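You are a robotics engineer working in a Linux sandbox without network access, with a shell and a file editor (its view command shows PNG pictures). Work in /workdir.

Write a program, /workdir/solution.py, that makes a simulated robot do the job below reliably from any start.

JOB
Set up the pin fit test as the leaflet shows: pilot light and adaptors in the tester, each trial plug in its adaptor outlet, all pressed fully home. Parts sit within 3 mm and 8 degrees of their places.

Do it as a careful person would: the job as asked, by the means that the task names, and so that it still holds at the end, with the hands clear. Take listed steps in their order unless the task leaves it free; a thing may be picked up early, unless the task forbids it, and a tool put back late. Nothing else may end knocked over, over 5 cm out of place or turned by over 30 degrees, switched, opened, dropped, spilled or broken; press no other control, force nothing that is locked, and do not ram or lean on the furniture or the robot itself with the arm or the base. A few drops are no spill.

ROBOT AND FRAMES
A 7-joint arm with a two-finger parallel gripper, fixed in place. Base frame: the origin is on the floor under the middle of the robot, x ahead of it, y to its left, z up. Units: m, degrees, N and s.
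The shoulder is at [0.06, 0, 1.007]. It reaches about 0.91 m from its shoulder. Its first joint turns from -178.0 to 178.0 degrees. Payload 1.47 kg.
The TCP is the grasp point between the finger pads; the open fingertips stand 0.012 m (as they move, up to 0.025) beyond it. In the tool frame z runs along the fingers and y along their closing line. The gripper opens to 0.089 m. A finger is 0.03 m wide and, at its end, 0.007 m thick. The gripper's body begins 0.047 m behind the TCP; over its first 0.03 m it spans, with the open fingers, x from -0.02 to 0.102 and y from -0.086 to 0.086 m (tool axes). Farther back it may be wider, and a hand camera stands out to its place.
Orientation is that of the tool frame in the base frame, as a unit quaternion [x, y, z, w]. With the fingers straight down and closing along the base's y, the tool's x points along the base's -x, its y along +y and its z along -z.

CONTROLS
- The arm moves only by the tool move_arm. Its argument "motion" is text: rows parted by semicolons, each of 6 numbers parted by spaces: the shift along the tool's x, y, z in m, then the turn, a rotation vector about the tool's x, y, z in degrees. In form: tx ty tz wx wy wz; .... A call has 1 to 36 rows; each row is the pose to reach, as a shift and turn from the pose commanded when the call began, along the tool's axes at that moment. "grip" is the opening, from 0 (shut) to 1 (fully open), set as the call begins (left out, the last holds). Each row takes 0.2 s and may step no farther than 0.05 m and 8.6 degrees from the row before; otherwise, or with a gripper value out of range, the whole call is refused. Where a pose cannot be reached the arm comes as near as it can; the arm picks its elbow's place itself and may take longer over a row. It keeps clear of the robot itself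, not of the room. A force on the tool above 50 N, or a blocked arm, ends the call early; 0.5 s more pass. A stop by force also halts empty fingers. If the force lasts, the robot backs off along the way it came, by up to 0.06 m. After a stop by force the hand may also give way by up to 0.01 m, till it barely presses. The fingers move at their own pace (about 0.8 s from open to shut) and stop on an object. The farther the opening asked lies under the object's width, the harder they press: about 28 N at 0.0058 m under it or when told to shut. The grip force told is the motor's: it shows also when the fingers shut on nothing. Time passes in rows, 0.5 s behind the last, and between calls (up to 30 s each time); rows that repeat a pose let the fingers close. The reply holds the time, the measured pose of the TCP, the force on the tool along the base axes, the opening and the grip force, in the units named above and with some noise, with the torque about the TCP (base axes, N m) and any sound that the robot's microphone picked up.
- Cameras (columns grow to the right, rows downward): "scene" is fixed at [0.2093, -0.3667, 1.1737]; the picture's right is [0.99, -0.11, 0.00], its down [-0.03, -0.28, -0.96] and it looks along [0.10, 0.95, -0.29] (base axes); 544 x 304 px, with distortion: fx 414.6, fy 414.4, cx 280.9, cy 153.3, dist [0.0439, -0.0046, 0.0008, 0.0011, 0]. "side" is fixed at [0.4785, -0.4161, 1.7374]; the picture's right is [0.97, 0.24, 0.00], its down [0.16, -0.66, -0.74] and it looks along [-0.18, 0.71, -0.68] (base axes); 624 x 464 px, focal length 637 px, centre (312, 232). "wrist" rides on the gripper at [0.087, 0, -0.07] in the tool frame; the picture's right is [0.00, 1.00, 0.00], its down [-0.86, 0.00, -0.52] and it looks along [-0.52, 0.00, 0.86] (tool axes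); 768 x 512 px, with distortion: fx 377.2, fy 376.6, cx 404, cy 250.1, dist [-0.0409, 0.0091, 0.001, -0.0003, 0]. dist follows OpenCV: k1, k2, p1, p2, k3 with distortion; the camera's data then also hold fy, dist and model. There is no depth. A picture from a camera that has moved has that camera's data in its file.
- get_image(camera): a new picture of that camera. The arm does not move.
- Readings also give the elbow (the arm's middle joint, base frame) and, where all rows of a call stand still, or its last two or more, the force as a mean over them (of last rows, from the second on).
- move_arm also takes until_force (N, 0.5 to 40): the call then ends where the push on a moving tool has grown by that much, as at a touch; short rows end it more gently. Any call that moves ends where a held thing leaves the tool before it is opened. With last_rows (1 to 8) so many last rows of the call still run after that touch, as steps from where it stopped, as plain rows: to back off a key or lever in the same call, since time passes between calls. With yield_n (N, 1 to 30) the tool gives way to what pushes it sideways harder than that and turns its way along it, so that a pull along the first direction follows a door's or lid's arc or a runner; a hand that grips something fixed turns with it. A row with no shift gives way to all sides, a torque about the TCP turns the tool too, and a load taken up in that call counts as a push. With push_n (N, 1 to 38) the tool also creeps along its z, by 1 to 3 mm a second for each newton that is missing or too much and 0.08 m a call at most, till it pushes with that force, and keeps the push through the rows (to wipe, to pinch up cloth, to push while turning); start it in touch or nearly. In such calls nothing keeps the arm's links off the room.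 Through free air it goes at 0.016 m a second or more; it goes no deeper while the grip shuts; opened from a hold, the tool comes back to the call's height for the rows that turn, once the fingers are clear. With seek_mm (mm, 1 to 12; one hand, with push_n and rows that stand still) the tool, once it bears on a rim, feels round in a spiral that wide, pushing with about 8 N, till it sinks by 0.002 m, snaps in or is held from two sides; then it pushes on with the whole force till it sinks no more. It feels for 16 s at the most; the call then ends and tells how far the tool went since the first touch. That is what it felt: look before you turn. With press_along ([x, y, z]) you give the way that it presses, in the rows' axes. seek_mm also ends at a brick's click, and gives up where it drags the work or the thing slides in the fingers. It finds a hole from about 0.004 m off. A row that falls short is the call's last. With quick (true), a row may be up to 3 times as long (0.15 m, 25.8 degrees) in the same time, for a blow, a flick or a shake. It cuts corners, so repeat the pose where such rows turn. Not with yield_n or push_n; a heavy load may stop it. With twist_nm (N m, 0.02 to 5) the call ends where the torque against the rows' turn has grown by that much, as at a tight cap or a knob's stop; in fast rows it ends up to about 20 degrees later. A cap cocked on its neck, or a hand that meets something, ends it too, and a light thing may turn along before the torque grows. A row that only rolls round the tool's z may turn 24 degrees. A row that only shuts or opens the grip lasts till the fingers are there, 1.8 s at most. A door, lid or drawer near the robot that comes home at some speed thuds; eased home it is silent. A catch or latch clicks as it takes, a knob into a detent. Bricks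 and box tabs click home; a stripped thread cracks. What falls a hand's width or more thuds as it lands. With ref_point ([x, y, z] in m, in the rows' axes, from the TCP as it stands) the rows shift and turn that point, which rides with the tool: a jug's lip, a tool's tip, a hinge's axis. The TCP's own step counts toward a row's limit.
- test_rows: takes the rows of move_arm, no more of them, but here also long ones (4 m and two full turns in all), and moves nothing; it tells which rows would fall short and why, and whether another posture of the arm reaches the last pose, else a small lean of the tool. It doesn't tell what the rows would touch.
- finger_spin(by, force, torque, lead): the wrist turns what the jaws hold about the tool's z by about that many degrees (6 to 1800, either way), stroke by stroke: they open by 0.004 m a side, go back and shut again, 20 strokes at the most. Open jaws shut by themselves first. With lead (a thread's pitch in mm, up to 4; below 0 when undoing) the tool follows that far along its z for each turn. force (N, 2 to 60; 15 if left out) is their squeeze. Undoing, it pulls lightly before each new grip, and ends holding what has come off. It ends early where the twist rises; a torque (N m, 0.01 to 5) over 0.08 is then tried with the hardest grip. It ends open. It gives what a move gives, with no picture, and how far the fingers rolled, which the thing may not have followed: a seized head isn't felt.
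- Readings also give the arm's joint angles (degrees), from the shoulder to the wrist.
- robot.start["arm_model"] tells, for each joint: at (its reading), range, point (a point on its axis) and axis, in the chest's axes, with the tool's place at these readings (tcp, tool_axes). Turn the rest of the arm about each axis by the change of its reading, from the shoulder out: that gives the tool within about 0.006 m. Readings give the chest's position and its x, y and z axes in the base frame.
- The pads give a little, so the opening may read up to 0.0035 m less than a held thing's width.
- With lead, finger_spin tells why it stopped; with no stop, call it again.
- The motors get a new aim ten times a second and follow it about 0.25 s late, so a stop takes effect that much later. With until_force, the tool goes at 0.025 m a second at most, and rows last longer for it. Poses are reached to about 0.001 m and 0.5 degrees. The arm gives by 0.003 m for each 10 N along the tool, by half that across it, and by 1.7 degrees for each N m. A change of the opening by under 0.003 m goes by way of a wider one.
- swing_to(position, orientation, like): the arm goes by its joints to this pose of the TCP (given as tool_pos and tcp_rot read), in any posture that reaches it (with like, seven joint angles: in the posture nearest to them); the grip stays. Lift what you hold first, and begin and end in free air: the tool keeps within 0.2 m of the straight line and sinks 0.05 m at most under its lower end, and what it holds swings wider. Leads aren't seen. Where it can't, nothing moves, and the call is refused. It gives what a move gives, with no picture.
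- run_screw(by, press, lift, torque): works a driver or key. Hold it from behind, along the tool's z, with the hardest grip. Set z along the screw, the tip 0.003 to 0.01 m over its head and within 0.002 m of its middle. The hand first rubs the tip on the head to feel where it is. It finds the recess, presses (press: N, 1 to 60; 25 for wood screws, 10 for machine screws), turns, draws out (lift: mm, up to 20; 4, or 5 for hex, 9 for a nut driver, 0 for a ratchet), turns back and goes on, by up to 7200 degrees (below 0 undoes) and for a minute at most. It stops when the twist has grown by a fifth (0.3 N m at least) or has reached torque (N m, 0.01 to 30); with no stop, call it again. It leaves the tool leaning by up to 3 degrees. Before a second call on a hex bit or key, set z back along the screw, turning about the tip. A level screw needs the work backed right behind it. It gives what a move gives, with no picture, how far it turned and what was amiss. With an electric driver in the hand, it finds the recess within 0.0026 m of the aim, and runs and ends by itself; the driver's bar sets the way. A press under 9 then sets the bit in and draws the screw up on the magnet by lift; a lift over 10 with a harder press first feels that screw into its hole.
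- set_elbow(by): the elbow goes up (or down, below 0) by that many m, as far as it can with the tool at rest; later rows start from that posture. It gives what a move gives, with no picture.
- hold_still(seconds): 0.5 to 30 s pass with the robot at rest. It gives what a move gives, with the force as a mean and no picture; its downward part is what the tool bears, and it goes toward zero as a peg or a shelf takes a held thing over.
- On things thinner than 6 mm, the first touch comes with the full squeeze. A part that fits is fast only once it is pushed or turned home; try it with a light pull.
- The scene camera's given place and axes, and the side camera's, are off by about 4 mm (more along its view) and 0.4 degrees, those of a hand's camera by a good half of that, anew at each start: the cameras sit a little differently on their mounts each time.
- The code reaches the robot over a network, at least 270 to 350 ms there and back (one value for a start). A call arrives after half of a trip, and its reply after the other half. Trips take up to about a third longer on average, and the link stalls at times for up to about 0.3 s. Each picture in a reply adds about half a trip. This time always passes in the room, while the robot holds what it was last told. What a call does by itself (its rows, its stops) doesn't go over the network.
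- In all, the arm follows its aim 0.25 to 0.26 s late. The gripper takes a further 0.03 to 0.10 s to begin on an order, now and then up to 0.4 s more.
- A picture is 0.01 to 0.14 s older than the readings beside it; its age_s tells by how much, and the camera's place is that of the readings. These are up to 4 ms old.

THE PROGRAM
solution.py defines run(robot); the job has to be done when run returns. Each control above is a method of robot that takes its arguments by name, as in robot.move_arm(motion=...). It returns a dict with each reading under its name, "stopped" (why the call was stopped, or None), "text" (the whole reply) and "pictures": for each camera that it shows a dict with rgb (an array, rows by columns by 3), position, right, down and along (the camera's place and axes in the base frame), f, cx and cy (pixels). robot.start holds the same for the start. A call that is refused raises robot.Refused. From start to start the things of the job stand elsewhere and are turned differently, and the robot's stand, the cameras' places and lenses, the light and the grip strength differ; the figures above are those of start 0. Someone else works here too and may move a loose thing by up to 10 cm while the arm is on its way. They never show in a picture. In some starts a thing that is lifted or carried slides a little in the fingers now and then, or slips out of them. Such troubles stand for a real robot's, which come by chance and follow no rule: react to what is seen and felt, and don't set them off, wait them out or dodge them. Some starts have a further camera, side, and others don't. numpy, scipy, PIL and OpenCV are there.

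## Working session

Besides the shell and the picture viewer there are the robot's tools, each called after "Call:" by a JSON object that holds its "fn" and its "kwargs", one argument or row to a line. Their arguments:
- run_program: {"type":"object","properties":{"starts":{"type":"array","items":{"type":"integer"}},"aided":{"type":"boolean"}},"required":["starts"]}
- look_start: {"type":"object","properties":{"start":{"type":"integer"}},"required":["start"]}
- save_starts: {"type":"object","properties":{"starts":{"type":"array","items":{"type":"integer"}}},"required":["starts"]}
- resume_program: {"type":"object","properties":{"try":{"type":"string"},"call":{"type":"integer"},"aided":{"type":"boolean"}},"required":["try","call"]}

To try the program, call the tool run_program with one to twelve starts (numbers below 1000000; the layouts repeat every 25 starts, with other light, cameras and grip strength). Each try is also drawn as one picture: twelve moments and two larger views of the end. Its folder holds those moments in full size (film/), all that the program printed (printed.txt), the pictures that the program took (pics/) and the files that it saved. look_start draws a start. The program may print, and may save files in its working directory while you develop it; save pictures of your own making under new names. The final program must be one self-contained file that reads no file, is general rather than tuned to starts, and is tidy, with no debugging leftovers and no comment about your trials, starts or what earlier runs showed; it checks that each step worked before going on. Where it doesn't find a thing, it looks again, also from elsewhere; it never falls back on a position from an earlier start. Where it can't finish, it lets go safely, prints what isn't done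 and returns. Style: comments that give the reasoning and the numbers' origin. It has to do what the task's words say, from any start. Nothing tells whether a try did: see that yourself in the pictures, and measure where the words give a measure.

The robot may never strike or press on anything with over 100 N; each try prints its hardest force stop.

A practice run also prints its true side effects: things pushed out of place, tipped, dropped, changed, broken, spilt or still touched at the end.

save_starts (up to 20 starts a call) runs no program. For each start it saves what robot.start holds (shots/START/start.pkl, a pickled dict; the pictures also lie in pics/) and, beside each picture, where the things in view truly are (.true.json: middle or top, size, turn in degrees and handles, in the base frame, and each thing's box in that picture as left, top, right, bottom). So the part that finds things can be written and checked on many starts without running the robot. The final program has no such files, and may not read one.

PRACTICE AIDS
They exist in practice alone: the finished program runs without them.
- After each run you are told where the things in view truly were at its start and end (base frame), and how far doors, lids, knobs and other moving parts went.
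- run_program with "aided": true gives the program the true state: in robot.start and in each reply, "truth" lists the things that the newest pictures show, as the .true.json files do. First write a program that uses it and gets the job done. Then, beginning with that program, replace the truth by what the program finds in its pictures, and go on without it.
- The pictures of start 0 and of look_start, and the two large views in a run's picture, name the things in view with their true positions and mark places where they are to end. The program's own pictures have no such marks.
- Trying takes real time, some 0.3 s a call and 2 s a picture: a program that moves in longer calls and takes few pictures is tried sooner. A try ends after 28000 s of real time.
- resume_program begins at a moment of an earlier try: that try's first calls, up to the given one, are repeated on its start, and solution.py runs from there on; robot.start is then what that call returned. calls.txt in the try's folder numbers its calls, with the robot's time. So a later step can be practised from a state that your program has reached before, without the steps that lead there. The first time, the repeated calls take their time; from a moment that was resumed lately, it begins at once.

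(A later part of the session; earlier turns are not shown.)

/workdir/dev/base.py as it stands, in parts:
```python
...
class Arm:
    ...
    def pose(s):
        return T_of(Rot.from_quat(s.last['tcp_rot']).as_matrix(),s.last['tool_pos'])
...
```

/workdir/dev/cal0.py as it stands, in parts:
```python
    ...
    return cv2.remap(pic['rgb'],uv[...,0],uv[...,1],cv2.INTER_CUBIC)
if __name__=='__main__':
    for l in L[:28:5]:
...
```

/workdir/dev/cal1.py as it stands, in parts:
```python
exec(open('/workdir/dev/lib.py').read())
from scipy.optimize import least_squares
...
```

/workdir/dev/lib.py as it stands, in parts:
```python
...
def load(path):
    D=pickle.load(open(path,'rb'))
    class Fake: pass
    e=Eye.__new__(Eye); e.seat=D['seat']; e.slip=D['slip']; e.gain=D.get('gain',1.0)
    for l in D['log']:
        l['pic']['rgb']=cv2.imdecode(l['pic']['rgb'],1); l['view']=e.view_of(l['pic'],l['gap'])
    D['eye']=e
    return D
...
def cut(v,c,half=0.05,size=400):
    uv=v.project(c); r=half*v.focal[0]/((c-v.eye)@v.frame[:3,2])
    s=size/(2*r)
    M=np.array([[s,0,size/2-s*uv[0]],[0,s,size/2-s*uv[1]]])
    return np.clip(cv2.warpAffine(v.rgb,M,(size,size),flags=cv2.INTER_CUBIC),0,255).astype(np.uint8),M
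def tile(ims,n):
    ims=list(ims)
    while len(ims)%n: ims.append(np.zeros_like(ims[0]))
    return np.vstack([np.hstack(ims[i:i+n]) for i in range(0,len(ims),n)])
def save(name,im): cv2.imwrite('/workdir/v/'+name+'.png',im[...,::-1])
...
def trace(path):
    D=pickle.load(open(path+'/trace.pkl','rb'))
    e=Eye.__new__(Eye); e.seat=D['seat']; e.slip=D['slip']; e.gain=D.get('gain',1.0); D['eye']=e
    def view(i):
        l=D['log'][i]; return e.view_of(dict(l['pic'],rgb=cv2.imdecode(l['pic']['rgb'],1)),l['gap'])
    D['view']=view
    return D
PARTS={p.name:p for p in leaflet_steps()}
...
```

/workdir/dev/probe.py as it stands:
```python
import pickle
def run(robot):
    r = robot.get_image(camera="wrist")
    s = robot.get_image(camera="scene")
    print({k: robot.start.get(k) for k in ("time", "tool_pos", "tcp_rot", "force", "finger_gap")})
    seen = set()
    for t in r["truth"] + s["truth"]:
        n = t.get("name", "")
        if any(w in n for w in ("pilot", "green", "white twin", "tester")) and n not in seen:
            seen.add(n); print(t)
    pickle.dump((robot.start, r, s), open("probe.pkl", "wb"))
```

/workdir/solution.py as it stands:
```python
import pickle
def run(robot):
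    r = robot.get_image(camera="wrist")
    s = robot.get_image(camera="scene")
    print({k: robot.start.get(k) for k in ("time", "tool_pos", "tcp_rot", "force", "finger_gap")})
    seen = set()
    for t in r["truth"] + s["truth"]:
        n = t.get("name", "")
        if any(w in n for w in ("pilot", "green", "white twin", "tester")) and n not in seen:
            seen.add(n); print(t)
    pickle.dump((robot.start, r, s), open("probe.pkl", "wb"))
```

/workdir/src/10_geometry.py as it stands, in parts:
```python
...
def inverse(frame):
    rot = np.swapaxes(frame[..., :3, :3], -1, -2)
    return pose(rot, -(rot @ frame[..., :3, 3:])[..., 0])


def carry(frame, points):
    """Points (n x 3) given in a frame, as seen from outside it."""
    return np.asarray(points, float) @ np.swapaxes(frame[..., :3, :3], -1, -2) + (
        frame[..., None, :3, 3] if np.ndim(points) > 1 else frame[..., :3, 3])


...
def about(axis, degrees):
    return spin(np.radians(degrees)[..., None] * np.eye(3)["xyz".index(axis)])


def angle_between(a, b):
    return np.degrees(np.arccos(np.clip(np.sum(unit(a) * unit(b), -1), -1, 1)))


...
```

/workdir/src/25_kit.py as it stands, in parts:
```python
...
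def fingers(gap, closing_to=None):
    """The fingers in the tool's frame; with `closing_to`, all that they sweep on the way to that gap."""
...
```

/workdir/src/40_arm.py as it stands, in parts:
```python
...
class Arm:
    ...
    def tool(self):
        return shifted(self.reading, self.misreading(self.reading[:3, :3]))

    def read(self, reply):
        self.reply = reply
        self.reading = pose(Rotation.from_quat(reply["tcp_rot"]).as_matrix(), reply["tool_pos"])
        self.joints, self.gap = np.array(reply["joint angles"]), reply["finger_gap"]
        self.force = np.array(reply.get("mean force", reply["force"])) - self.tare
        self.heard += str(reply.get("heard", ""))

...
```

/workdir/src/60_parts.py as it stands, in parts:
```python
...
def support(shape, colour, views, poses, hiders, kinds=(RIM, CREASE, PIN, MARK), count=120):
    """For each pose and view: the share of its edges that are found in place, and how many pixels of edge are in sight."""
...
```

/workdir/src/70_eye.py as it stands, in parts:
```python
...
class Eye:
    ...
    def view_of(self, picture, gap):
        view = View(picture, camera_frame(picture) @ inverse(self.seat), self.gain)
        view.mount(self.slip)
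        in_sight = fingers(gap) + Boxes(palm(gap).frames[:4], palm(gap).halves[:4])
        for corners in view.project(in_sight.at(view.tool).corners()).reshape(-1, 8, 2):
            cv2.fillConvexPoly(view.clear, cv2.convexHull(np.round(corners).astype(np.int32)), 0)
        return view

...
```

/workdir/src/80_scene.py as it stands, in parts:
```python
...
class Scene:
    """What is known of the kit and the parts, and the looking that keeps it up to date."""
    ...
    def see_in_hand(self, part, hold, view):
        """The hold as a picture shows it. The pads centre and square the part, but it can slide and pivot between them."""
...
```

Call:
{"fn": "resume_program", "kwargs": {
  "try": "020_start2001",
  "call": 225,
  "aided": true
}}

```text
start 2001: the program ran to its end; ended at 408 s after 2 calls; force stops 0; side effects: pilot light is still touched; picture: runs/023_start2001/film.png
truly, at the start (base frame, m): orange pilot light middle [0.742, 0.008, 0.764], turned 92.0 degrees; white twin adaptor middle [0.454, 0.226, 0.777], turned 121.0 degrees; black twin adaptor middle [0.7, 0.14, 0.785], turned -89.0 degrees; blue trial plug middle [0.329, 0.427, 0.779], turned 138.0 degrees; green trial plug middle [0.493, 0.122, 0.764], turned -55.0 degrees; yellow trial plug middle [0.556, 0.149, 0.77], turned 148.0 degrees; red trial plug middle [0.466, 0.462, 0.77], turned 131.0 degrees
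truly, at the end (base frame, m): orange pilot light middle [0.589, 0.25, 0.822], turned 74.0 degrees; white twin adaptor middle [0.454, 0.226, 0.777], turned 122.0 degrees; black twin adaptor middle [0.7, 0.14, 0.785], turned -89.0 degrees; blue trial plug middle [0.329, 0.427, 0.779], turned 138.0 degrees; green trial plug middle [0.493, 0.122, 0.764], turned -55.0 degrees; yellow trial plug middle [0.556, 0.149, 0.77], turned 148.0 degrees; red trial plug middle [0.466, 0.463, 0.77], turned 130.0 degrees; pin fit tester middle [0.6, 0.26, 0.78], turned -45.0 degrees; pin fit test work board middle [0.566, 0.227, 0.765], turned -45.0 degrees; pin fit test leaflet middle [0.738, 0.339, 0.883], turned -45.0 degrees; blue fuse pack middle [0.305, 0.504, 0.759], turned -45.0 degrees; yellow clip pack middle [0.355, 0.553, 0.759], turned -45.0 degrees; pink plug pack middle [0.256, 0.454, 0.759], turned -45.0 degrees; socket box middle [0.737, 0.607, 0.769], turned -16.0 degrees
{'time': 406.9, 'tool_pos': [0.5806, 0.2344, 0.8391], 'tcp_rot': [-0.495, 0.825, 0.141, 0.233], 'force': [0.3, 0.7, 1.5], 'finger_gap': 0.0275}
{'name': 'orange pilot light', 'centre': [0.589, 0.25, 0.822], 'size': [0.028, 0.028, 0.049], 'yaw': 74.0, 'tilt': 0, 'foot_top_z': [0.798, 0.847]}
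{'name': 'white twin adaptor', 'centre': [0.454, 0.226, 0.777], 'size': [0.036, 0.066, 0.042], 'yaw': 122.0, 'tilt': 21, 'foot_top_z': [0.744, 0.81]}
{'name': 'green trial plug', 'centre': [0.493, 0.122, 0.764], 'size': [0.028, 0.016, 0.058], 'yaw': -55.0, 'tilt': 90, 'foot_top_z': [0.75, 0.778]}
{'name': 'pin fit tester', 'centre': [0.6, 0.26, 0.78], 'size': [0.2, 0.096, 0.036], 'yaw': -45.0, 'tilt': 0, 'foot_top_z': [0.762, 0.798]}
```

```bash
cd /workdir && cp /tmp/final_a.py solution.py; sed -n 200,316p src/60_parts.py; cat dev/lib.py; ls runs/*/trace.pkl | wc -l; grep -n "PILOT" src/55_shapes.py; sed -n '/def contour/,/^    def /p' src/55_shapes.py
```

```text
    clarity = strength / (strength + 3) * np.where((kind == RIM)[..., None], 0.35 + 0.65 * inside, 1)
    crest = (strength >= np.roll(strength, 1, -1)) & (strength >= np.roll(strength, -1, -1))
    k = (clarity * crest * (1 - 0.4 * (places / reach) ** 2))[..., 1:-1].argmax(-1)[..., None] + 1
    offset = peak(np.take_along_axis(strength, k + np.arange(-1, 2), -1), places[7:10])[0] + places[k[..., 0]]
    seen = view.sees(pixels + step) & view.sees(pixels - step) & ~hiders.hide(view.eye, at)
    weight = seen * length[:, None] / MM * np.linalg.norm(step, axis=-1) * TRUST[kind]  # in pixels of edge
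    return at, out, kind, weight, offset, np.take_along_axis(clarity * crest, k, -1)[..., 0]


def refine(shape, colour, views, poses, reaches, hiders, count=80, stiffness=None):
    """Pull poses onto the edges in the views. `stiffness` (6 x 6, base axes, about the middle) holds them to where they began."""
    gone = np.zeros((len(poses), 6))
    hold = np.diag([1, 1, 1, 4e-4, 4e-4, 4e-4]) * 2.0
    for reach in reaches:
        middle = carry(poses, shape.middle)
        found = [match_edges(shape, colour, view, poses, reach * MM, hiders, count) for view in views]
        at, out, _, weight, offset, clarity = (np.concatenate(column, 1) for column in zip(*found))
        slope = np.concatenate([out, np.cross(at - middle[:, None], out)], -1)
        step = np.zeros_like(gone)
        for scale in (0.8, 0.5, 0.3):
            miss = offset - (slope @ step[..., None])[..., 0]
            pull = np.swapaxes(slope * (weight * clarity ** 2 / (1 + (miss / (scale * reach * MM)) ** 2) ** 2)[..., None], 1, 2)
            prior = np.zeros((6, 6)) if stiffness is None else stiffness
            step = np.linalg.solve(pull @ slope + hold + prior, pull @ offset[..., None] - prior @ gone[..., None])[..., 0]
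        gone += step
        poses = pose(spin(step[:, 3:]), middle + step[:, :3]) @ shifted(poses, -middle)
    return poses


def support(shape, colour, views, poses, hiders, kinds=(RIM, CREASE, PIN, MARK), count=120):
    """For each pose and view: the share of its edges that are found in place, and how many pixels of edge are in sight."""
    shares, sights = [], []
    for view in views:
        _, _, _, weight, offset, clarity = match_edges(shape, colour, view, poses, 1.6 * MM, hiders, count, kinds)
        sights.append(weight.sum(1))
        shares.append((weight * clarity * np.exp(-0.5 * (offset / (0.6 * MM)) ** 2)).sum(1) / np.maximum(sights[-1], 1e-9))
    return np.array(shares).T, np.array(sights).T


def filled(shape, colour, views, poses, hiders):
    """For each pose and view: how well the body's inside has the part's colour (nan where it is out of sight)."""
    points, out = carry(poses, shape.core), []
    for view in views:
        pixels = view.project(points)
        seen = view.sees(pixels) & ~hiders.hide(view.eye, points)
        like = sample(evidence(view, colour), pixels)[..., 3]
        out.append(np.where(seen.sum(1) > 5, (like * seen).sum(1) / np.maximum(seen.sum(1), 1), np.nan))
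    return np.array(out).T


def spill(shape, colour, view, poses, hiders):
    """For each pose: along what share of its outline the part's colour goes on, 1.5 mm outside."""
    at, out, _, _ = shape.contour(carry(inverse(poses), view.eye), 80, (RIM,))
    points = carry(poses, at + 1.5 * MM * out)
    seen = ~hiders.hide(view.eye, points)
    return (sample(evidence(view, colour), view.project(points))[..., 3] * seen).sum(1) / (seen.sum(1) + 1)


def sunk(shape, poses, kit):
    """How deep the posed parts reach into board, rests, tester or table; below 0 they hover by that much."""
    points = carry(inverse(kit) @ poses, shape.skin[::2])
    return np.where(HOLES.gap_to_points(points) < 0, 0, -GROUND.gap_to_points(points)).max(-1)


def pick_twin(shape, colour, views, guess, kit, hiders):
    """Of the poses in which the body looks the same, the one whose blades and slots are seen and have room.

    Also returns its lead over the best one that differs, in pixels of edge."""
    poses = guess @ shape.twins
    share, sight = support(shape, colour, views, poses, hiders, (PIN, MARK), 60)
    # A fifth of any outline finds an edge by chance, and blades don't come to be in a hole by chance.
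    in_hole = HOLES.gap_to_points(carry(inverse(kit) @ poses, -BLADE * MM / 2 * UP)) < 0
    score = ((share - 0.2) * sight).sum(1) - 8 * np.maximum(sunk(shape, poses, kit) / MM - 2, 0) + 20 * in_hole
    best = score.argmax()
    rivals = score[np.abs(turn_between(poses, poses[best]) - (90 if shape is PILOT else 180)) < 70]
    return poses[best], score[best] - rivals.max(initial=-np.inf)


def share_in_sight(view, place, radius, hiders):
    ring = place + radius * ball(14)
    return np.mean(view.sees(view.project(ring)) & ~hiders.hide(view.eye, ring))


def best_views(views, place, hiders, count):
    """The views that show a place best: near, clear of fingers, and from different sides."""
    worth = np.array([share_in_sight(view, place, 0.02, hiders) ** 2 / max(np.linalg.norm(view.eye - place), 0.15)
                      for view in views])
    sides, chosen = np.array([view.eye - place for view in views]), []
    while len(chosen) < count and worth.max(initial=0) > 0.5:
        chosen.append(views[worth.argmax()])
        worth = worth * ramp(angle_between(sides, sides[worth.argmax()]), 0, 40)
    return chosen


def merit(shape, colour, views, poses, hiders):
    """How well poses explain the views: the share of edges found, marked down where the inside is the wrong colour."""
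    share, sight = support(shape, colour, views, poses, hiders)
    share = share * (0.5 + 0.5 * ramp(np.nan_to_num(filled(shape, colour, views, poses, hiders), nan=0.5), 0.1, 0.6))
    return (share * sight).sum(1) / (sight.sum(1) + 20)


def fit_near(shape, colour, views, place, kit, hiders):
    """The pose near a place that suits the views best, and its merit."""
    views = best_views(views, place, hiders, 4)
    if len(views) < 2:
        return 0.0, None
    poses = refine(shape, colour, views, search(shape, colour, views, place, hiders), (5, 4, 4, 3, 2), hiders, 50)
    poses = poses[np.argsort(-merit(shape, colour, views, poses, hiders))[:6]]
    poses = np.array([pick_twin(shape, colour, views, guess, kit, hiders)[0] for guess in poses])
    poses = refine(shape, colour, views, poses, (3, 3, 2, 2, 1.5), hiders)
    # A part can't be inside the ground, and only seldom lies on another part, clear of it.
    depth = sunk(shape, poses, kit)
    likely = ramp(depth, 12 * MM, 3 * MM) * (0.75 + 0.25 * ramp(depth, -10 * MM, -3 * MM))
    score = merit(shape, colour, views, poses, hiders) * likely
    return score.max(), poses[score.argmax()]


import glob,pickle,time,sys,json,os
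for f in sorted(glob.glob('/workdir/src/*.py')): exec(compile(open(f).read(),f,'exec'))
sys.path.insert(0,'/workdir/dev')
from mont import mont,crop
np.set_printoptions(suppress=True,precision=4,linewidth=170)
def rect(v,B,z,x0,x1,y0,y1,s):
    X,Y=np.meshgrid(np.arange(x0,x1,s),np.arange(y1,y0,-s))
    P=np.stack([X,Y,np.full_like(X,z)],-1)*MM@B[:3,:3].T+B[:3,3]
    uv=v.project(P).astype(np.float32)
    return np.clip(cv2.remap(v.rgb,uv[...,0],uv[...,1],cv2.INTER_CUBIC),0,255).astype(np.uint8)
def grid(im,x0,x1,y0,y1,s,step=10,lab=20):
    im=im.copy()
    for x in np.arange(np.ceil(x0/step)*step,x1,step):
        for y in np.arange(np.ceil(y0/step)*step,y1,step):
            cv2.circle(im,(int(round((x-x0)/s)),int(round((y1-y)/s))),1,(255,0,255),-1)
    for x in np.arange(np.ceil(x0/lab)*lab,x1,lab): cv2.putText(im,'%d'%x,(int((x-x0)/s)-10,12),0,0.4,(255,255,0),1)
    for y in np.arange(np.ceil(y0/lab)*lab,y1,lab): cv2.putText(im,'%d'%y,(0,int((y1-y)/s)+4),0,0.4,(255,255,0),1)
    return im
def load(path):
    D=pickle.load(open(path,'rb'))
    class Fake: pass
    e=Eye.__new__(Eye); e.seat=D['seat']; e.slip=D['slip']; e.gain=D.get('gain',1.0)
    for l in D['log']:
        l['pic']['rgb']=cv2.imdecode(l['pic']['rgb'],1); l['view']=e.view_of(l['pic'],l['gap'])
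    D['eye']=e
    return D
def truekit(D):
    k=D['kit']; yaw=round(np.degrees(np.arctan2(k[1,0],k[0,0]))/45)*45
    R=about('z',yaw); p=k[:3,3]@R
    p=np.array([np.round((p[0]-0.04)/0.05)*0.05+0.04,np.round((p[1]-0.010)/0.05)*0.05+0.0102,0.7983])
    return pose(R,R@p)
def truths(D):
    out={}
    T=truekit(D); fix=D['kit']@inverse(T)
    for l in [D['start']]+D['log']:
        for t in l['truth']:
            if any(k in t['name'] for k in ('trial','adaptor','pilot')):
                out[t['name']]=dict(t,c=carry(fix,np.array(t['centre'])))
    return out
def cut(v,c,half=0.05,size=400):
    uv=v.project(c); r=half*v.focal[0]/((c-v.eye)@v.frame[:3,2])
    s=size/(2*r)
    M=np.array([[s,0,size/2-s*uv[0]],[0,s,size/2-s*uv[1]]])
    return np.clip(cv2.warpAffine(v.rgb,M,(size,size),flags=cv2.INTER_CUBIC),0,255).astype(np.uint8),M
def tile(ims,n):
    ims=list(ims)
    while len(ims)%n: ims.append(np.zeros_like(ims[0]))
    return np.vstack([np.hstack(ims[i:i+n]) for i in range(0,len(ims),n)])
def save(name,im): cv2.imwrite('/workdir/v/'+name+'.png',im[...,::-1])
NAMES={'orange pilot light':('orange',PILOT),'white twin adaptor':('white',ADAPTOR),'black twin adaptor':('black',ADAPTOR),
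 'blue trial plug':('blue',PLUG),'green trial plug':('green',PLUG),'yellow trial plug':('yellow',PLUG),'red trial plug':('red',PLUG)}
def overlay(v,shape,P,half=0.045,size=300,c=None):
    c=carry(P,shape.middle) if c is None else c
    im,M=cut(v,c,half,size)
    at,out,kind,_=shape.contour(carry(inverse(P),v.eye)[None],160)
    uv=v.project(carry(P,at[0]))@M[:,:2].T+M[:,2]
    for p,k in zip(uv,kind[0]): cv2.circle(im,(int(round(p[0]*4)),int(round(p[1]*4))),3,[(255,0,255),(0,255,255),(255,255,0),(0,255,0)][k],-1,cv2.LINE_AA,2)
    return im
def box_centre(shape):
    c=shape.solid.corners(); return (c.min(0)+c.max(0))/2
def logs(s): return load(sorted(glob.glob(f'/workdir/runs/0[01]*_start{s}/log.pkl'))[-1])
def trace(path):
    D=pickle.load(open(path+'/trace.pkl','rb'))
    e=Eye.__new__(Eye); e.seat=D['seat']; e.slip=D['slip']; e.gain=D.get('gain',1.0); D['eye']=e
    def view(i):
        l=D['log'][i]; return e.view_of(dict(l['pic'],rgb=cv2.imdecode(l['pic']['rgb'],1)),l['gap'])
    D['view']=view
    return D
PARTS={p.name:p for p in leaflet_steps()}
def draw(im,M,v,shape,P,col):
    at,out,kind,_=shape.contour(carry(inverse(P),v.eye)[None],200)
    for p in v.project(carry(P,at[0]))@M[:,:2].T+M[:,2]: cv2.circle(im,(int(round(p[0]*4)),int(round(p[1]*4))),3,col,-1,cv2.LINE_AA,2)
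51
132:PILOT = Shape([(lathe((13, 0.9), (13, 20.9)), 0.9, RIM),
    def contour(self, eyes, count, kinds=(RIM, CREASE, PIN, MARK)):
        """For each eye (in the part's frame), points spread over the edges it sees.

        Returns the points, their outward directions across the line of sight, their kinds, and the length each stands for."""
        points, tangent, first, second, length, radius, kind, owner = self.edges
        facing = [eyes @ normal.T - np.sum(points * normal, 1) for normal in (first, second)]
        outline = (facing[0] > 0) != (facing[1] > 0)
        # A fold or mark counts when its faces are turned 12 degrees (0.2) or more to the eye.
        fold = (np.minimum(*facing) > 0.2 * np.linalg.norm(eyes - self.middle, axis=1)[:, None]) & (
            (kind == MARK) | (kind == RIM) & (np.sum(first * second, 1) < 0.5))
        e, n = np.nonzero(outline | fold)
        sort = np.where(fold[e, n] & (kind[n] == RIM), CREASE, kind[n])
        ray = unit(eyes[e] - points[n])
        out = np.cross(tangent[n], ray)
        weight = length[n] * np.linalg.norm(out, axis=1) * np.isin(sort, kinds)
        bisector = unit(first[n] + second[n])
        out = unit(out) * np.where(np.sum(out * bisector, 1) < 0, -1, 1)[:, None]
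        at = points[n] + radius[n, None] * np.where((sort == CREASE)[:, None], bisector, out)
        # Lines of sight are tested 0.3 mm outside the outline, as they would else graze the next piece.
        start = at + 0.3 * MM * (out + ray)
        for index, planes in enumerate(self.planes):
            i = np.nonzero((weight > 0) & (owner[n] != index) & (sort != MARK))[0]
            height, rate = planes[:, :3] @ start[i].T + planes[:, 3:], planes[:, :3] @ ray[i].T
            meet = -height / np.where(rate == 0, 1e-9, rate)
            weight[i[np.where(rate < 0, meet, 0).max(0) < np.where(rate < 0, 1, meet).min(0)]] = 0
        total = np.bincount(e, weight, len(eyes))
        wanted = (np.cumsum(total) - total)[:, None] + total[:, None] * (np.arange(count) + 0.5) / count
        pick = np.minimum(np.searchsorted(np.cumsum(weight), wanted), len(e) - 1)
        return at[pick], out[pick], sort[pick], total / count


HALF_TURNS = np.array([np.eye(3), about("z", 180), about("x", 180), about("y", 180)])

# Sizes were measured in rectified pictures of the parts; a core is the size less its rounding.
PLUG = Shape([(slab(6.65, (12.45, 1.2), (12.5, 24.8), (8, 31)), 1.2, RIM),
              (slab(6.65, (8, 31), (7.3, 34)), 1.2, RIM), (slab(6.65, (7.3, 34), (7.5, 37.5)), 1.2, RIM),
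              (slab(6.65, (7.5, 37.5), (10.6, 41.5)), 1.2, RIM), *blades()],
             [frame_on_top(0, 0, 4.8, 3.2, 42.7)]
             + [([(x, s * 7.85, 19.7 + y) for x, y, _ in lathe((3, 0), sides=10)], np.array([0.0, s, 0])) for s in (-1, 1)],
             Boxes.spanning((-13.8, 13.8, -7.9, 7.9, 0, 27), (-11.7, 11.7, -7.9, 7.9, 27, 42.7)), HALF_TURNS[:1])
ADAPTOR_TOP, ADAPTOR_PITCH = 26.6, 34
ADAPTOR = Shape([([(x, y + 17, z) for x, y, z in slab(30.1, (15.15, 2.8), (15.15, ADAPTOR_TOP - 2.8))], 2.8, RIM), *blades()],
                [frame_on_top(x, y, 1.5, 4.1, ADAPTOR_TOP) for x in (-PIN_HALF_SPAN, PIN_HALF_SPAN) for y in (0, ADAPTOR_PITCH)],
                Boxes.spanning((-18, 18, -16, 50, 0, ADAPTOR_TOP)), HALF_TURNS)
PILOT = Shape([(lathe((13, 0.9), (13, 20.9)), 0.9, RIM),
               (lathe((10.1, 21.8), (10.1, 23.8), (9.3, 27.6), (7.2, 31), (3.8, 33.1), (0.5, 33.7), sides=16), 0, RIM),
               *blades()], [],
              Boxes.spanning((-14, 14, -6, 6, 0, 21.8), (-6, 6, -14, 14, 0, 21.8), (-11, 11, -11, 11, 0, 21.8),
                             (-8, 8, -8, 8, 21.8, 33.7)),
              about("z", np.arange(0, 180, 4)))
```

```bash
cd /workdir && export OMP_NUM_THREADS=1 OPENBLAS_NUM_THREADS=1 && cat > dev/t60.py <<'E'
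exec(open('/workdir/dev/lib.py').read())
cases=[]
for path in sorted(glob.glob('/workdir/runs/*/trace.pkl')):
    run=os.path.dirname(path)
    try: D=trace(run)
    except Exception as e: print(run,'bad'); continue
    L=D['log']
    for i,l in enumerate(L):
        if l['tag']=='hand' and l['name']=='pilot light':
            J=[j for j in range(i) if L[j]['tag']=='pic']; j=J[-1]
            cases.append(dict(run=os.path.basename(run),i=i,pic=L[j],seat=D['seat'],slip=D['slip'],gain=D['gain'],before=l['before'],after=l['after'],kit=D['kit']))
D=trace('/workdir/runs/021_start2001')
st,r,s=pickle.load(open('/workdir/runs/022_start2001/probe.pkl','rb'))
pic=r['pictures']['wrist']; v=D['eye'].view_of(pic,0.0275)
P=D['kit']@pose(about('z',74+45),np.array([0,-18,0])*MM); P[2,3]=0.901-0.0337
cases.append(dict(run='FAIL',i=0,pic=dict(pic=dict(pic,rgb=cv2.imencode('.png',pic['rgb'])[1]),gap=0.0275),seat=D['seat'],slip=D['slip'],gain=D['gain'],before=inverse(P)@v.tool,after=None,kit=D['kit']))
pickle.dump(cases,open('/workdir/dev/pilot_hand.pkl','wb')); print(len(cases))
E
python dev/t60.py; cat > dev/t61.py <<'E'
exec(open('/workdir/dev/lib.py').read())
import io,contextlib
cases=pickle.load(open('/workdir/dev/pilot_hand.pkl','rb'))
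class F: pass
def setup(c):
    e=Eye.__new__(Eye); e.seat,e.slip,e.gain=c['seat'],c['slip'],c['gain']
    l=c['pic']; v=e.view_of(dict(l['pic'],rgb=cv2.imdecode(l['pic']['rgb'],1)),l['gap'])
    s=Scene.__new__(Scene); s.eye=e; s.arm=F(); s.arm.gap=l['gap']; s.kit=c['kit']
    return s,v
if __name__=='__main__':
  ims=[]
  for n,c in enumerate(cases):
    s,v=setup(c)
    after=c['after']
    if after is None:
        after=s.see_in_hand(PARTS['pilot light'],c['before'],v)
    v.clear[:]=1
    P=v.tool@inverse(after); hid=fingers(s.arm.gap+3*MM).at(v.tool)
    turns=np.arange(-90,90.,1)
    share,seen=support(PILOT,'orange',[v],P@pose(about('z',turns)),hid,(PIN,),80); share,seen=share[:,0],seen[:,0]
    out=[]
    for sc in (share*seen,(share-0.2)*seen):
        far=np.abs(turns)>20
        out.append('%4d near %5.1f far %5.1f@%3d'%(turns[sc.argmax()],sc[~far].max(),sc[far].max(),turns[far][sc[far].argmax()]))
    eye=carry(inverse(P),v.eye)
    print(n,c['run'][:3],c['run'][9:].ljust(4),'slant %3d az %3d seen %3d sh %.2f'%(angle_between(eye,UP),np.degrees(np.arctan2(eye[1],eye[0]))%180,seen[90],share[90]),' | '.join(out))
    im,M=cut(v,carry(P,[0,0,0]),0.024,150); cv2.putText(im,str(n),(2,14),0,0.5,(255,255,0),1); ims.append(im)
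  save('a',tile(ims,10))
E
python dev/t61.py
```

```text
Traceback (most recent call last):
  File "/workdir/dev/t60.py", line 11, in <module>
    cases.append(dict(run=os.path.basename(run),i=i,pic=L[j],seat=D['seat'],slip=D['slip'],gain=D['gain'],before=l['before'],after=l['after'],kit=D['kit']))
                                                                                                ~^^^^^^^^
KeyError: 'gain'
Traceback (most recent call last):
  File "/workdir/dev/t61.py", line 3, in <module>
    cases=pickle.load(open('/workdir/dev/pilot_hand.pkl','rb'))
                      ~~~~^^^^^^^^^^^^^^^^^^^^^^^^^^^^^^^^^^^^
FileNotFoundError: [Errno 2] No such file or directory: '/workdir/dev/pilot_hand.pkl'
```

View /workdir/v/a.png

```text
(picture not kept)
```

```bash
cd /workdir && export OMP_NUM_THREADS=1 OPENBLAS_NUM_THREADS=1 && sed -i "s/gain=D\['gain'\]/gain=D.get('gain',1.0)/g" dev/t60.py && python dev/t60.py && python dev/t61.py
```

```text
72
0 010 0    slant  63 az 174 seen  46 sh 0.70    0 near  32.7 far  11.0@-58 |    0 near  23.4 far  -0.5@-56
1 010 4    slant  64 az  14 seen  46 sh 0.56    0 near  26.1 far   9.1@ 59 |    0 near  16.7 far  -1.1@-69
2 010 4    slant  64 az  17 seen  48 sh 0.52    0 near  25.1 far  10.7@-70 |    0 near  15.4 far  -0.4@-71
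3 010 4    slant  64 az  18 seen  48 sh 0.56    0 near  27.3 far   9.3@ 59 |    0 near  17.5 far  -2.0@ 59
4 010 4    slant  65 az  17 seen  49 sh 0.54    0 near  26.6 far   9.5@-27 |    0 near  16.8 far  -2.4@-24
5 010 4    slant  65 az  18 seen  49 sh 0.54    0 near  26.3 far  10.3@ 58 |    0 near  16.5 far  -1.5@ 58
6 010 4    slant  65 az 170 seen  49 sh 0.44    2 near  22.7 far  13.7@-57 |    2 near  12.4 far   3.7@-25
7 013 0    slant  65 az 178 seen  48 sh 0.58    0 near  28.2 far  15.7@ 59 |    0 near  18.4 far   3.6@ 59
8 013 2    slant  61 az 179 seen  40 sh 0.48    0 near  19.4 far  10.9@-56 |    0 near  11.3 far   0.7@ 59
9 013 4    slant  66 az  12 seen  51 sh 0.67   -2 near  34.6 far  13.6@-62 |   -2 near  24.2 far   1.8@-62
10 014 15   slant  67 az 175 seen  49 sh 0.60    2 near  29.5 far  15.3@ 59 |    0 near  19.5 far   2.8@ 59
11 014 5    slant  50 az  83 seen  29 sh 0.65    0 near  19.2 far  11.4@ 21 |    0 near  13.2 far   5.4@ 21
12 014 9    slant  67 az 175 seen  49 sh 0.55    0 near  27.0 far  14.4@-55 |    0 near  17.2 far   2.0@-55
13 015 1    slant  41 az 178 seen  19 sh 0.38    0 near   7.4 far   2.6@-54 |    0 near   3.4 far   0.4@ 75
14 015 1    slant  66 az   2 seen  44 sh 0.60    0 near  26.3 far  13.9@-58 |    0 near  17.5 far   2.9@-58
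15 015 10   slant  61 az 178 seen  40 sh 0.56    0 near  22.9 far  11.5@-58 |    0 near  14.7 far   1.5@-58
16 015 11   slant  63 az  96 seen  52 sh 0.53    0 near  28.0 far  19.6@ 21 |    0 near  17.5 far   8.7@ 21
17 015 12   slant  63 az 172 seen  45 sh 0.49    2 near  22.7 far  12.5@-56 |    2 near  13.7 far   1.4@-56
18 015 13   slant  65 az  89 seen  54 sh 0.56    0 near  30.6 far  15.7@ 48 |    0 near  19.6 far   4.7@ 70
19 015 14   slant  65 az   1 seen  47 sh 0.52    0 near  24.7 far  15.3@-59 |   -1 near  15.2 far   3.5@-59
20 015 16   slant  64 az 168 seen  47 sh 0.62    0 near  29.3 far  13.2@ 62 |    0 near  19.8 far   1.8@ 62
21 015 3    slant  65 az   1 seen  44 sh 0.59    0 near  26.4 far  15.3@ 61 |    0 near  17.4 far   3.7@ 61
22 015 6    slant  65 az 175 seen  48 sh 0.57    0 near  27.7 far  17.5@ 57 |    0 near  18.0 far   5.4@ 57
23 015 8    slant  63 az 169 seen  48 sh 0.49    0 near  23.4 far  12.1@-55 |    0 near  13.8 far   0.6@-55
24 016 17   slant  66 az   5 seen  51 sh 0.55    0 near  28.5 far  15.6@ 57 |    0 near  18.3 far   2.9@ 57
25 016 18   slant  38 az  90 seen   4 sh 0.68    3 near   3.1 far   1.5@ 88 |    1 near   2.1 far  -1.1@-21
26 016 18   slant  37 az  91 seen   4 sh 0.43  -32 near   2.8 far   3.3@-32 |   -7 near   1.6 far   1.5@-21
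27 016 18   slant  84 az  31 seen 109 sh 0.55    0 near  60.2 far  53.1@ 63 |    0 near  38.2 far  31.1@ 63
28 016 18   slant  65 az  87 seen  54 sh 0.60    0 near  32.4 far  18.7@ 45 |    0 near  21.5 far   7.3@ 47
29 016 19   slant  85 az   1 seen  84 sh 0.65    0 near  55.2 far  41.9@-58 |    0 near  38.3 far  20.4@-58
30 016 19   slant  85 az  33 seen 113 sh 0.55   67 near  62.8 far  63.6@ 67 |   67 near  40.0 far  40.8@ 67
31 016 19   slant  85 az  31 seen 116 sh 0.50   63 near  58.5 far  60.0@ 63 |   63 near  35.3 far  36.6@ 63
32 016 19   slant  85 az  31 seen 114 sh 0.37    0 near  42.3 far  41.0@ 63 |    5 near  19.7 far  18.0@ 63
33 016 19   slant  85 az 100 seen 103 sh 0.30  -35 near  34.0 far  35.0@-35 |  -78 near  12.6 far  17.0@-78
34 016 19   slant  85 az  97 seen 106 sh 0.54    1 near  57.4 far  46.0@ 21 |    1 near  36.1 far  24.5@ 21
35 016 19   slant  85 az 115 seen 111 sh 0.47    2 near  53.0 far  47.1@ 29 |    2 near  30.7 far  25.7@ 29
36 016 19   slant  85 az  72 seen 107 sh 0.68    0 near  73.7 far  69.8@-32 |    0 near  52.1 far  48.3@-32
37 016 19   slant  85 az  37 seen 113 sh 0.41    0 near  46.2 far  31.0@ 75 |    0 near  23.5 far   8.2@ 75
38 016 19   slant  73 az  91 seen  69 sh 0.59    0 near  41.0 far  29.1@ 49 |    0 near  27.1 far  14.6@ 49
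39 016 20   slant  65 az   2 seen  46 sh 0.64   -2 near  30.0 far  15.8@-60 |   -1 near  20.6 far   3.8@-60
40 016 21   slant  65 az 178 seen  46 sh 0.68    0 near  31.5 far  18.0@ 58 |    0 near  22.2 far   6.3@ 58
41 016 22   slant  66 az 174 seen  52 sh 0.62    0 near  32.3 far  12.2@ 57 |    0 near  21.9 far  -0.4@ 57
42 016 23   slant  60 az  88 seen  47 sh 0.49    0 near  23.2 far  15.8@ 43 |    0 near  13.7 far   5.8@ 39
43 016 24   slant  65 az   6 seen  51 sh 0.61    0 near  31.2 far  10.4@-61 |    0 near  21.0 far  -1.8@-61
44 016 27   slant  63 az 177 seen  45 sh 0.67    0 near  30.5 far  17.1@ 57 |    0 near  21.4 far   5.5@ 57
45 016 32   slant  67 az 179 seen  50 sh 0.73    0 near  36.5 far  20.2@ 60 |    0 near  26.4 far   7.8@ 59
46 018 19   slant  65 az 170 seen  53 sh 0.38    0 near  20.2 far   8.6@ 60 |    0 near   9.6 far  -3.7@ 60
47 018 20   slant  65 az   2 seen  48 sh 0.67    0 near  32.7 far  16.1@-59 |    0 near  23.0 far   4.0@-59
48 018 23   slant  65 az 179 seen  49 sh 0.51    0 near  25.0 far  18.7@-59 |    0 near  15.1 far   6.4@-59
49 018 43   slant  63 az 179 seen  40 sh 0.69    0 near  27.8 far  15.7@ 59 |    0 near  19.8 far   4.6@ 59
50 018 47   slant  67 az 175 seen  51 sh 0.54    0 near  27.8 far  14.9@ 58 |    0 near  17.6 far   1.9@ 58
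51 018 51   slant  43 az   0 seen  19 sh 0.87    0 near  17.1 far   5.6@-21 |    0 near  13.2 far   1.7@-21
52 018 51   slant  76 az 178 seen  56 sh 0.71    0 near  39.9 far  25.2@ 60 |    0 near  28.6 far  10.5@ 60
53 018 63   slant  59 az  74 seen  42 sh 0.69    0 near  29.2 far  20.9@-31 |    0 near  20.7 far  12.5@-31
54 018 79   slant  65 az 176 seen  48 sh 0.58    0 near  27.7 far  12.6@ 56 |    0 near  18.1 far   1.0@ 56
55 018 910  slant  62 az 178 seen  42 sh 0.49    0 near  21.1 far   8.5@-58 |    0 near  12.6 far  -2.6@ 60
56 018 917  slant  65 az 177 seen  47 sh 0.63    0 near  30.2 far  16.8@ 58 |    0 near  20.6 far   4.8@ 58
57 019 1000 slant  64 az 177 seen  45 sh 0.49    0 near  22.5 far  11.3@ 61 |   -1 near  13.5 far  -0.1@ 61
58 019 1002 slant  62 az   7 seen  45 sh 0.55   -1 near  25.2 far   9.1@ 53 |   -1 near  16.2 far  -2.0@ 53
59 019 1003 slant  66 az  11 seen  51 sh 0.65   -1 near  33.6 far  13.0@-61 |   -1 near  23.3 far   0.8@-62
60 019 1005 slant  51 az  93 seen  28 sh 0.74   10 near  22.2 far  12.5@ 21 |   10 near  16.2 far   6.6@ 21
61 019 1006 slant  59 az  95 seen  46 sh 0.38    0 near  17.4 far  13.5@ 48 |    0 near   8.1 far   4.2@ 48
62 019 1007 slant  61 az   3 seen  41 sh 0.67    0 near  27.9 far  11.8@-58 |    0 near  19.5 far   1.5@-58
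63 019 1008 slant  66 az 174 seen  54 sh 0.62    0 near  33.5 far  18.1@ 61 |    0 near  22.7 far   5.2@ 61
64 019 1009 slant  65 az   0 seen  48 sh 0.57   -1 near  27.5 far  17.8@-58 |   -1 near  17.8 far   5.8@-58
65 019 1011 slant  63 az  91 seen  49 sh 0.71    1 near  35.3 far  15.9@ 21 |    1 near  25.4 far   4.7@ 21
66 019 1012 slant  63 az 173 seen  45 sh 0.56    1 near  25.6 far  12.0@-58 |    1 near  16.6 far   0.6@-58
67 021 2001 slant  40 az   0 seen  19 sh 0.88    0 near  17.0 far   6.3@-21 |    0 near  13.1 far   2.6@-21
68 021 2001 slant  65 az 163 seen  45 sh 0.59    0 near  27.2 far  11.5@ 80 |    0 near  18.1 far   0.7@ 80
69 021 2014 slant  66 az 167 seen  54 sh 0.58    1 near  32.0 far  18.2@ 60 |    1 near  21.1 far   5.3@ 60
70 021 2018 slant  66 az 177 seen  48 sh 0.61    0 near  29.5 far  13.4@ 57 |    0 near  19.8 far   1.4@ 55
   in hand 0.52 0.52 [-0.6  0.  -0.6] [ 0.  0. -0.]
71 FAI      slant  72 az 167 seen  54 sh 0.67    0 near  36.5 far  17.7@ 62 |    0 near  25.6 far   4.7@ 62
```

View /workdir/v/a.png

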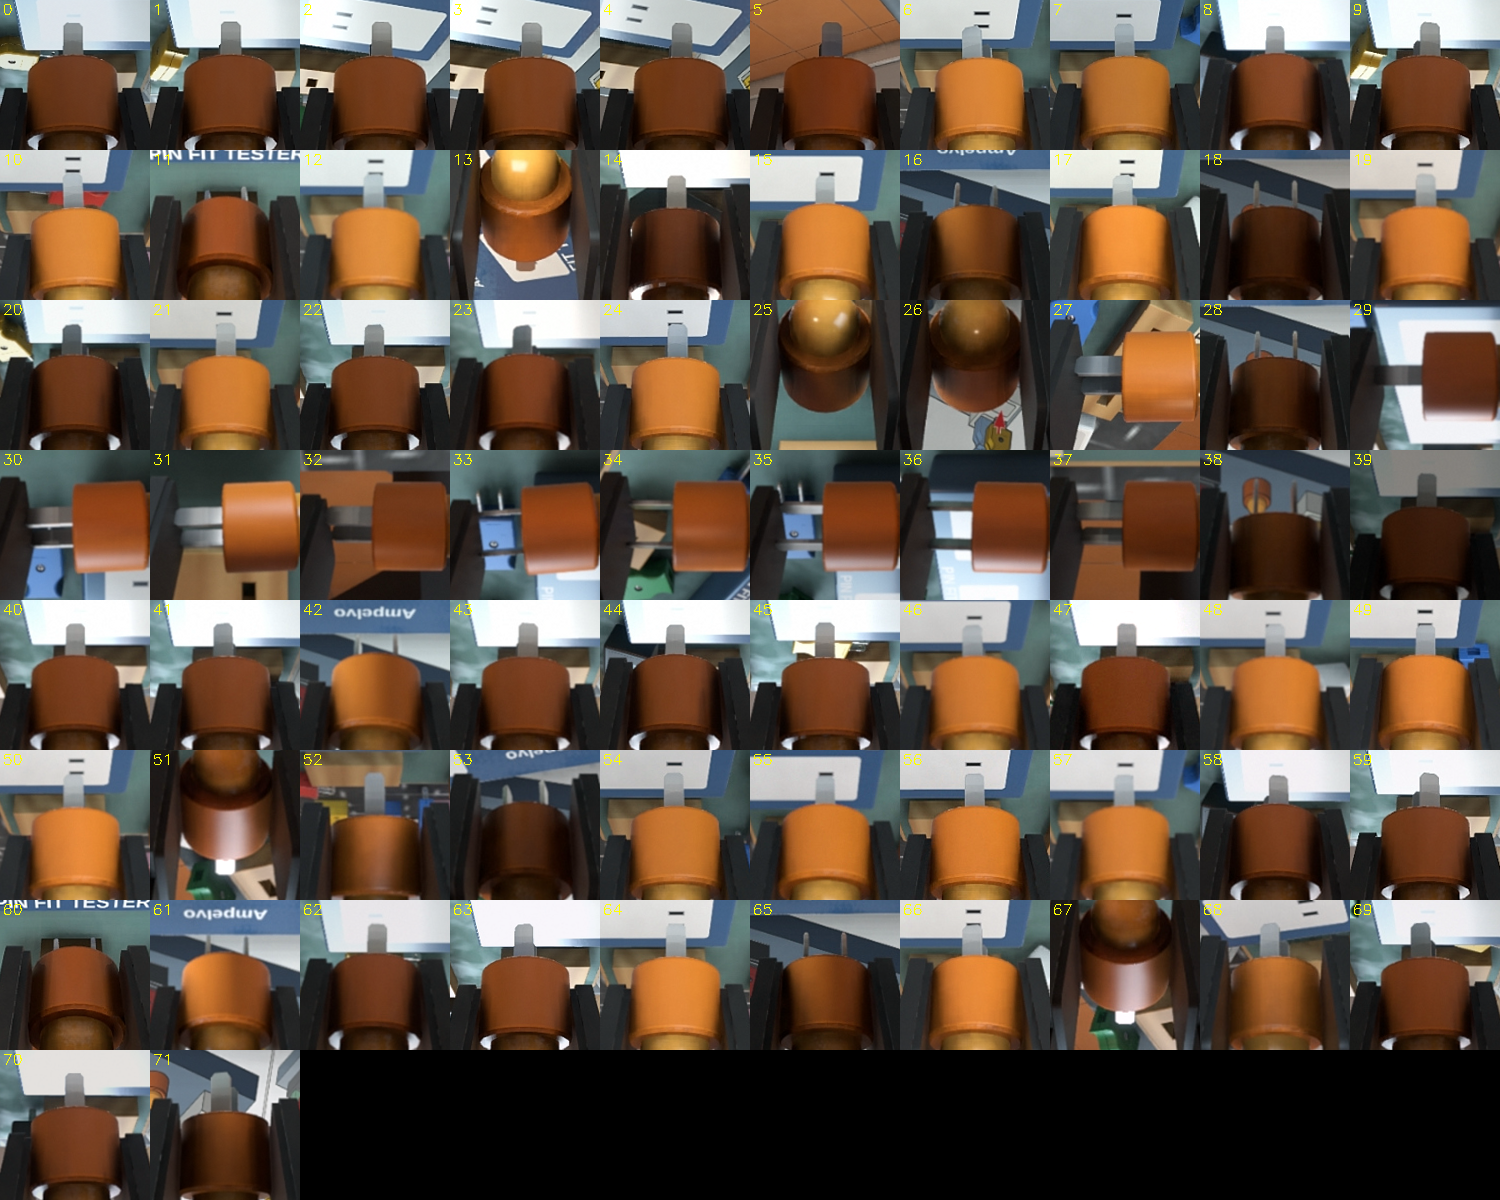

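```bash
cd /workdir && cp dev/probe.py solution.py && python - <<'E'
for s in (2014,2018,2019):
    L=[l.split() for l in open(f'runs/020_start{s}/calls.txt')]
    out=[]
    for a,b in zip(L,L[1:]):
        if b[3]=='move_arm' and a[3]=='move_arm' and float(b[1])-float(a[1])>5:
            g=[x[0] for x in L[:int(b[0])] if x[3]=='get_image'][-1]
            out.append((b[0],b[1],round(float(b[1])-float(a[1])),'pic',g))
    print(s,out)
E
grep -h -A9 "plan .* hole" runs/01[5-9]*/notes.txt runs/021*/notes.txt | grep -E "plan .* hole|touch|sought|borne|  in \[" | grep -v press | cut -c1-90 | head -50
```

```text
2014 [('97', '188.1', 9, 'pic', '77'), ('128', '236.6', 10, 'pic', '105')]
2018 [('208', '360.0', 18, 'pic', '188'), ('243', '424.8', 18, 'pic', '220'), ('275', '485.0', 18, 'pic', '254'), ('310', '550.0', 18, 'pic', '288')]
2019 []
  plan red hole 27 15.0 83.0 [-236.   56.  -29.]
   touch [ 0.1 -0.4 -5.5] [0.4 0.2 0.6]
   in [ -0.   -0.6 -15.1] [-0.5 -0.3  3.3] snap
  plan black hole 66 55.0 38.0 [-32. -84. -18.]
   touch [ 0.1 -0.1 -4.7] [-0.5 -0.3  0.5]
   in [ -0.2   0.1 -14.7] [-0.5 -0.1  5. ] snap
  plan blue hole 27 8.0 83.0 [ -87. -104.  -28.]
   touch [-0.1 -0.3 -5.6] [-0.6  0.1 -0.1]
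   in [ -1.4   0.5 -13.5] [-0.6 -0.6  4.5] snap
  plan red hole 27 34.0 83.0 [-176. -165.  -34.]
   touch [ 0.2 -0.1 -5.2] [1.4 1.  0.3]
   in [  1.1   0.3 -15.9] [-0.2  0.2  3.2] snap
  plan green hole 27 8.0 83.0 [-86. -87. -28.]
   touch [ 0.   0.  -4.6] [ 0.  -0.8  0.1]
   in [  0.6   0.  -15.2] [-0.4 -0.8  4.2] snap
  plan orange hole 28 13.0 83.0 [-61. -80. -22.]
  plan black hole 66 38.0 53.0 [  75. -115.  -18.]
   touch [ 0.4  0.  -4.7] [ 0.6 -1.2  0.1]
   in [  0.1  -0.3 -15.7] [-0.2 -0.6  3.3]
  plan yellow hole 27 7.0 83.0 [140. -14. -28.]
   touch [ 0.4  0.2 -5.1] [ 0.3  0.4 -0.5]
   in [  0.2   0.7 -14.4] [0.3 0.  3.2]
  plan white hole 66 61.0 30.0 [  74. -115.  -18.]
   touch [ 0.2  0.6 -5.3] [-0.3 -0.2  1.3]
   in [  1.    0.1 -15.2] [0.6 0.5 4.4]
  plan yellow hole 27 8.0 83.0 [ 91. -91. -28.]
   touch [-0.  -0.1 -5.3] [-0.3 -1.   0.1]
   in [ -0.1  -0.6 -15. ] [-1.  -0.2  3.9]
  plan red hole 27 16.0 83.0 [-236.   56.  -29.]
   touch [ 0.1  0.  -5.2] [-0.3 -0.4  0.1]
   in [  0.4  -0.6 -15.1] [-0.8  0.   4.1]
  plan blue hole 27 14.0 75.0 [  76. -116.  -28.]
   touch [-0.1 -0.  -5.2] [ 0.1 -0.4 -0.2]
   in [ -0.6   0.2 -15.3] [-0.2 -0.7  4.4]
  plan yellow hole 27 8.0 83.0 [150. -67. -28.]
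   touch [ 0.2 -0.2 -4.7] [-0.1  0.8  0.2]
   in [ -0.1   0.2 -15.3] [0.8 0.2 4.1]
  plan green hole 27 8.0 83.0 [-86. -87. -28.]
   touch [ 0.2  0.3 -4.7] [0.4 1.2 0.8]
   in [  0.1   1.2 -10.2] [-0.9 -0.4  3.9]
  plan yellow hole 27 8.0 83.0 [138.  -9. -27.]
   touch [-0.1  0.  -5.1] [-0.2 -0.1  0.3]
   in [  0.6  -0.5 -15.1] [-0.2 -0.3  3.8]
  plan blue hole 27 8.0 83.0 [ -87. -104.  -28.]
   touch [-0.4  0.2 -4.6] [0.1 0.  0.2]
   in [  0.4  -0.4 -14.5] [-0.8 -0.8  4.1]
```

Call:
{"fn": "resume_program", "kwargs": {
  "try": "020_start2001",
  "call": 274,
  "aided": true
}}

```text
start 2001: the program ran to its end; ended at 513 s after 2 calls; force stops 0; side effects: pilot light is still touched; picture: runs/024_start2001/film.png
truly, at the start (base frame, m): orange pilot light middle [0.742, 0.008, 0.764], turned 92.0 degrees; white twin adaptor middle [0.454, 0.226, 0.777], turned 121.0 degrees; black twin adaptor middle [0.7, 0.14, 0.785], turned -89.0 degrees; blue trial plug middle [0.329, 0.427, 0.779], turned 138.0 degrees; green trial plug middle [0.493, 0.122, 0.764], turned -55.0 degrees; yellow trial plug middle [0.556, 0.149, 0.77], turned 148.0 degrees; red trial plug middle [0.466, 0.462, 0.77], turned 131.0 degrees
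truly, at the end (base frame, m): orange pilot light middle [0.52, 0.177, 0.799], turned 70.0 degrees; white twin adaptor middle [0.453, 0.226, 0.777], turned 122.0 degrees; black twin adaptor middle [0.7, 0.14, 0.785], turned -89.0 degrees; blue trial plug middle [0.329, 0.427, 0.779], turned 138.0 degrees; green trial plug middle [0.493, 0.122, 0.764], turned -55.0 degrees; yellow trial plug middle [0.556, 0.149, 0.77], turned 148.0 degrees; red trial plug middle [0.466, 0.463, 0.77], turned 130.0 degrees; pin fit test work board middle [0.566, 0.226, 0.765], turned -45.0 degrees; pin fit tester middle [0.599, 0.26, 0.78], turned -45.0 degrees; pin fit test leaflet middle [0.738, 0.339, 0.883], turned -45.0 degrees; pink plug pack middle [0.256, 0.454, 0.759], turned -45.0 degrees; blue fuse pack middle [0.305, 0.504, 0.759], turned -45.0 degrees; yellow clip pack middle [0.355, 0.553, 0.759], turned -45.0 degrees
{'time': 511.6, 'tool_pos': [0.5107, 0.163, 0.8136], 'tcp_rot': [-0.459, 0.845, 0.129, 0.242], 'force': [3.0, 2.7, 4.5], 'finger_gap': 0.0275}
{'name': 'orange pilot light', 'centre': [0.52, 0.177, 0.799], 'size': [0.028, 0.028, 0.049], 'yaw': 70.0, 'tilt': 26, 'foot_top_z': [0.77, 0.829]}
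{'name': 'white twin adaptor', 'centre': [0.453, 0.226, 0.777], 'size': [0.036, 0.066, 0.042], 'yaw': 122.0, 'tilt': 21, 'foot_top_z': [0.744, 0.81]}
{'name': 'green trial plug', 'centre': [0.493, 0.122, 0.764], 'size': [0.028, 0.016, 0.058], 'yaw': -55.0, 'tilt': 90, 'foot_top_z': [0.75, 0.778]}
{'name': 'pin fit tester', 'centre': [0.599, 0.26, 0.78], 'size': [0.2, 0.096, 0.036], 'yaw': -45.0, 'tilt': 0, 'foot_top_z': [0.762, 0.798]}
```

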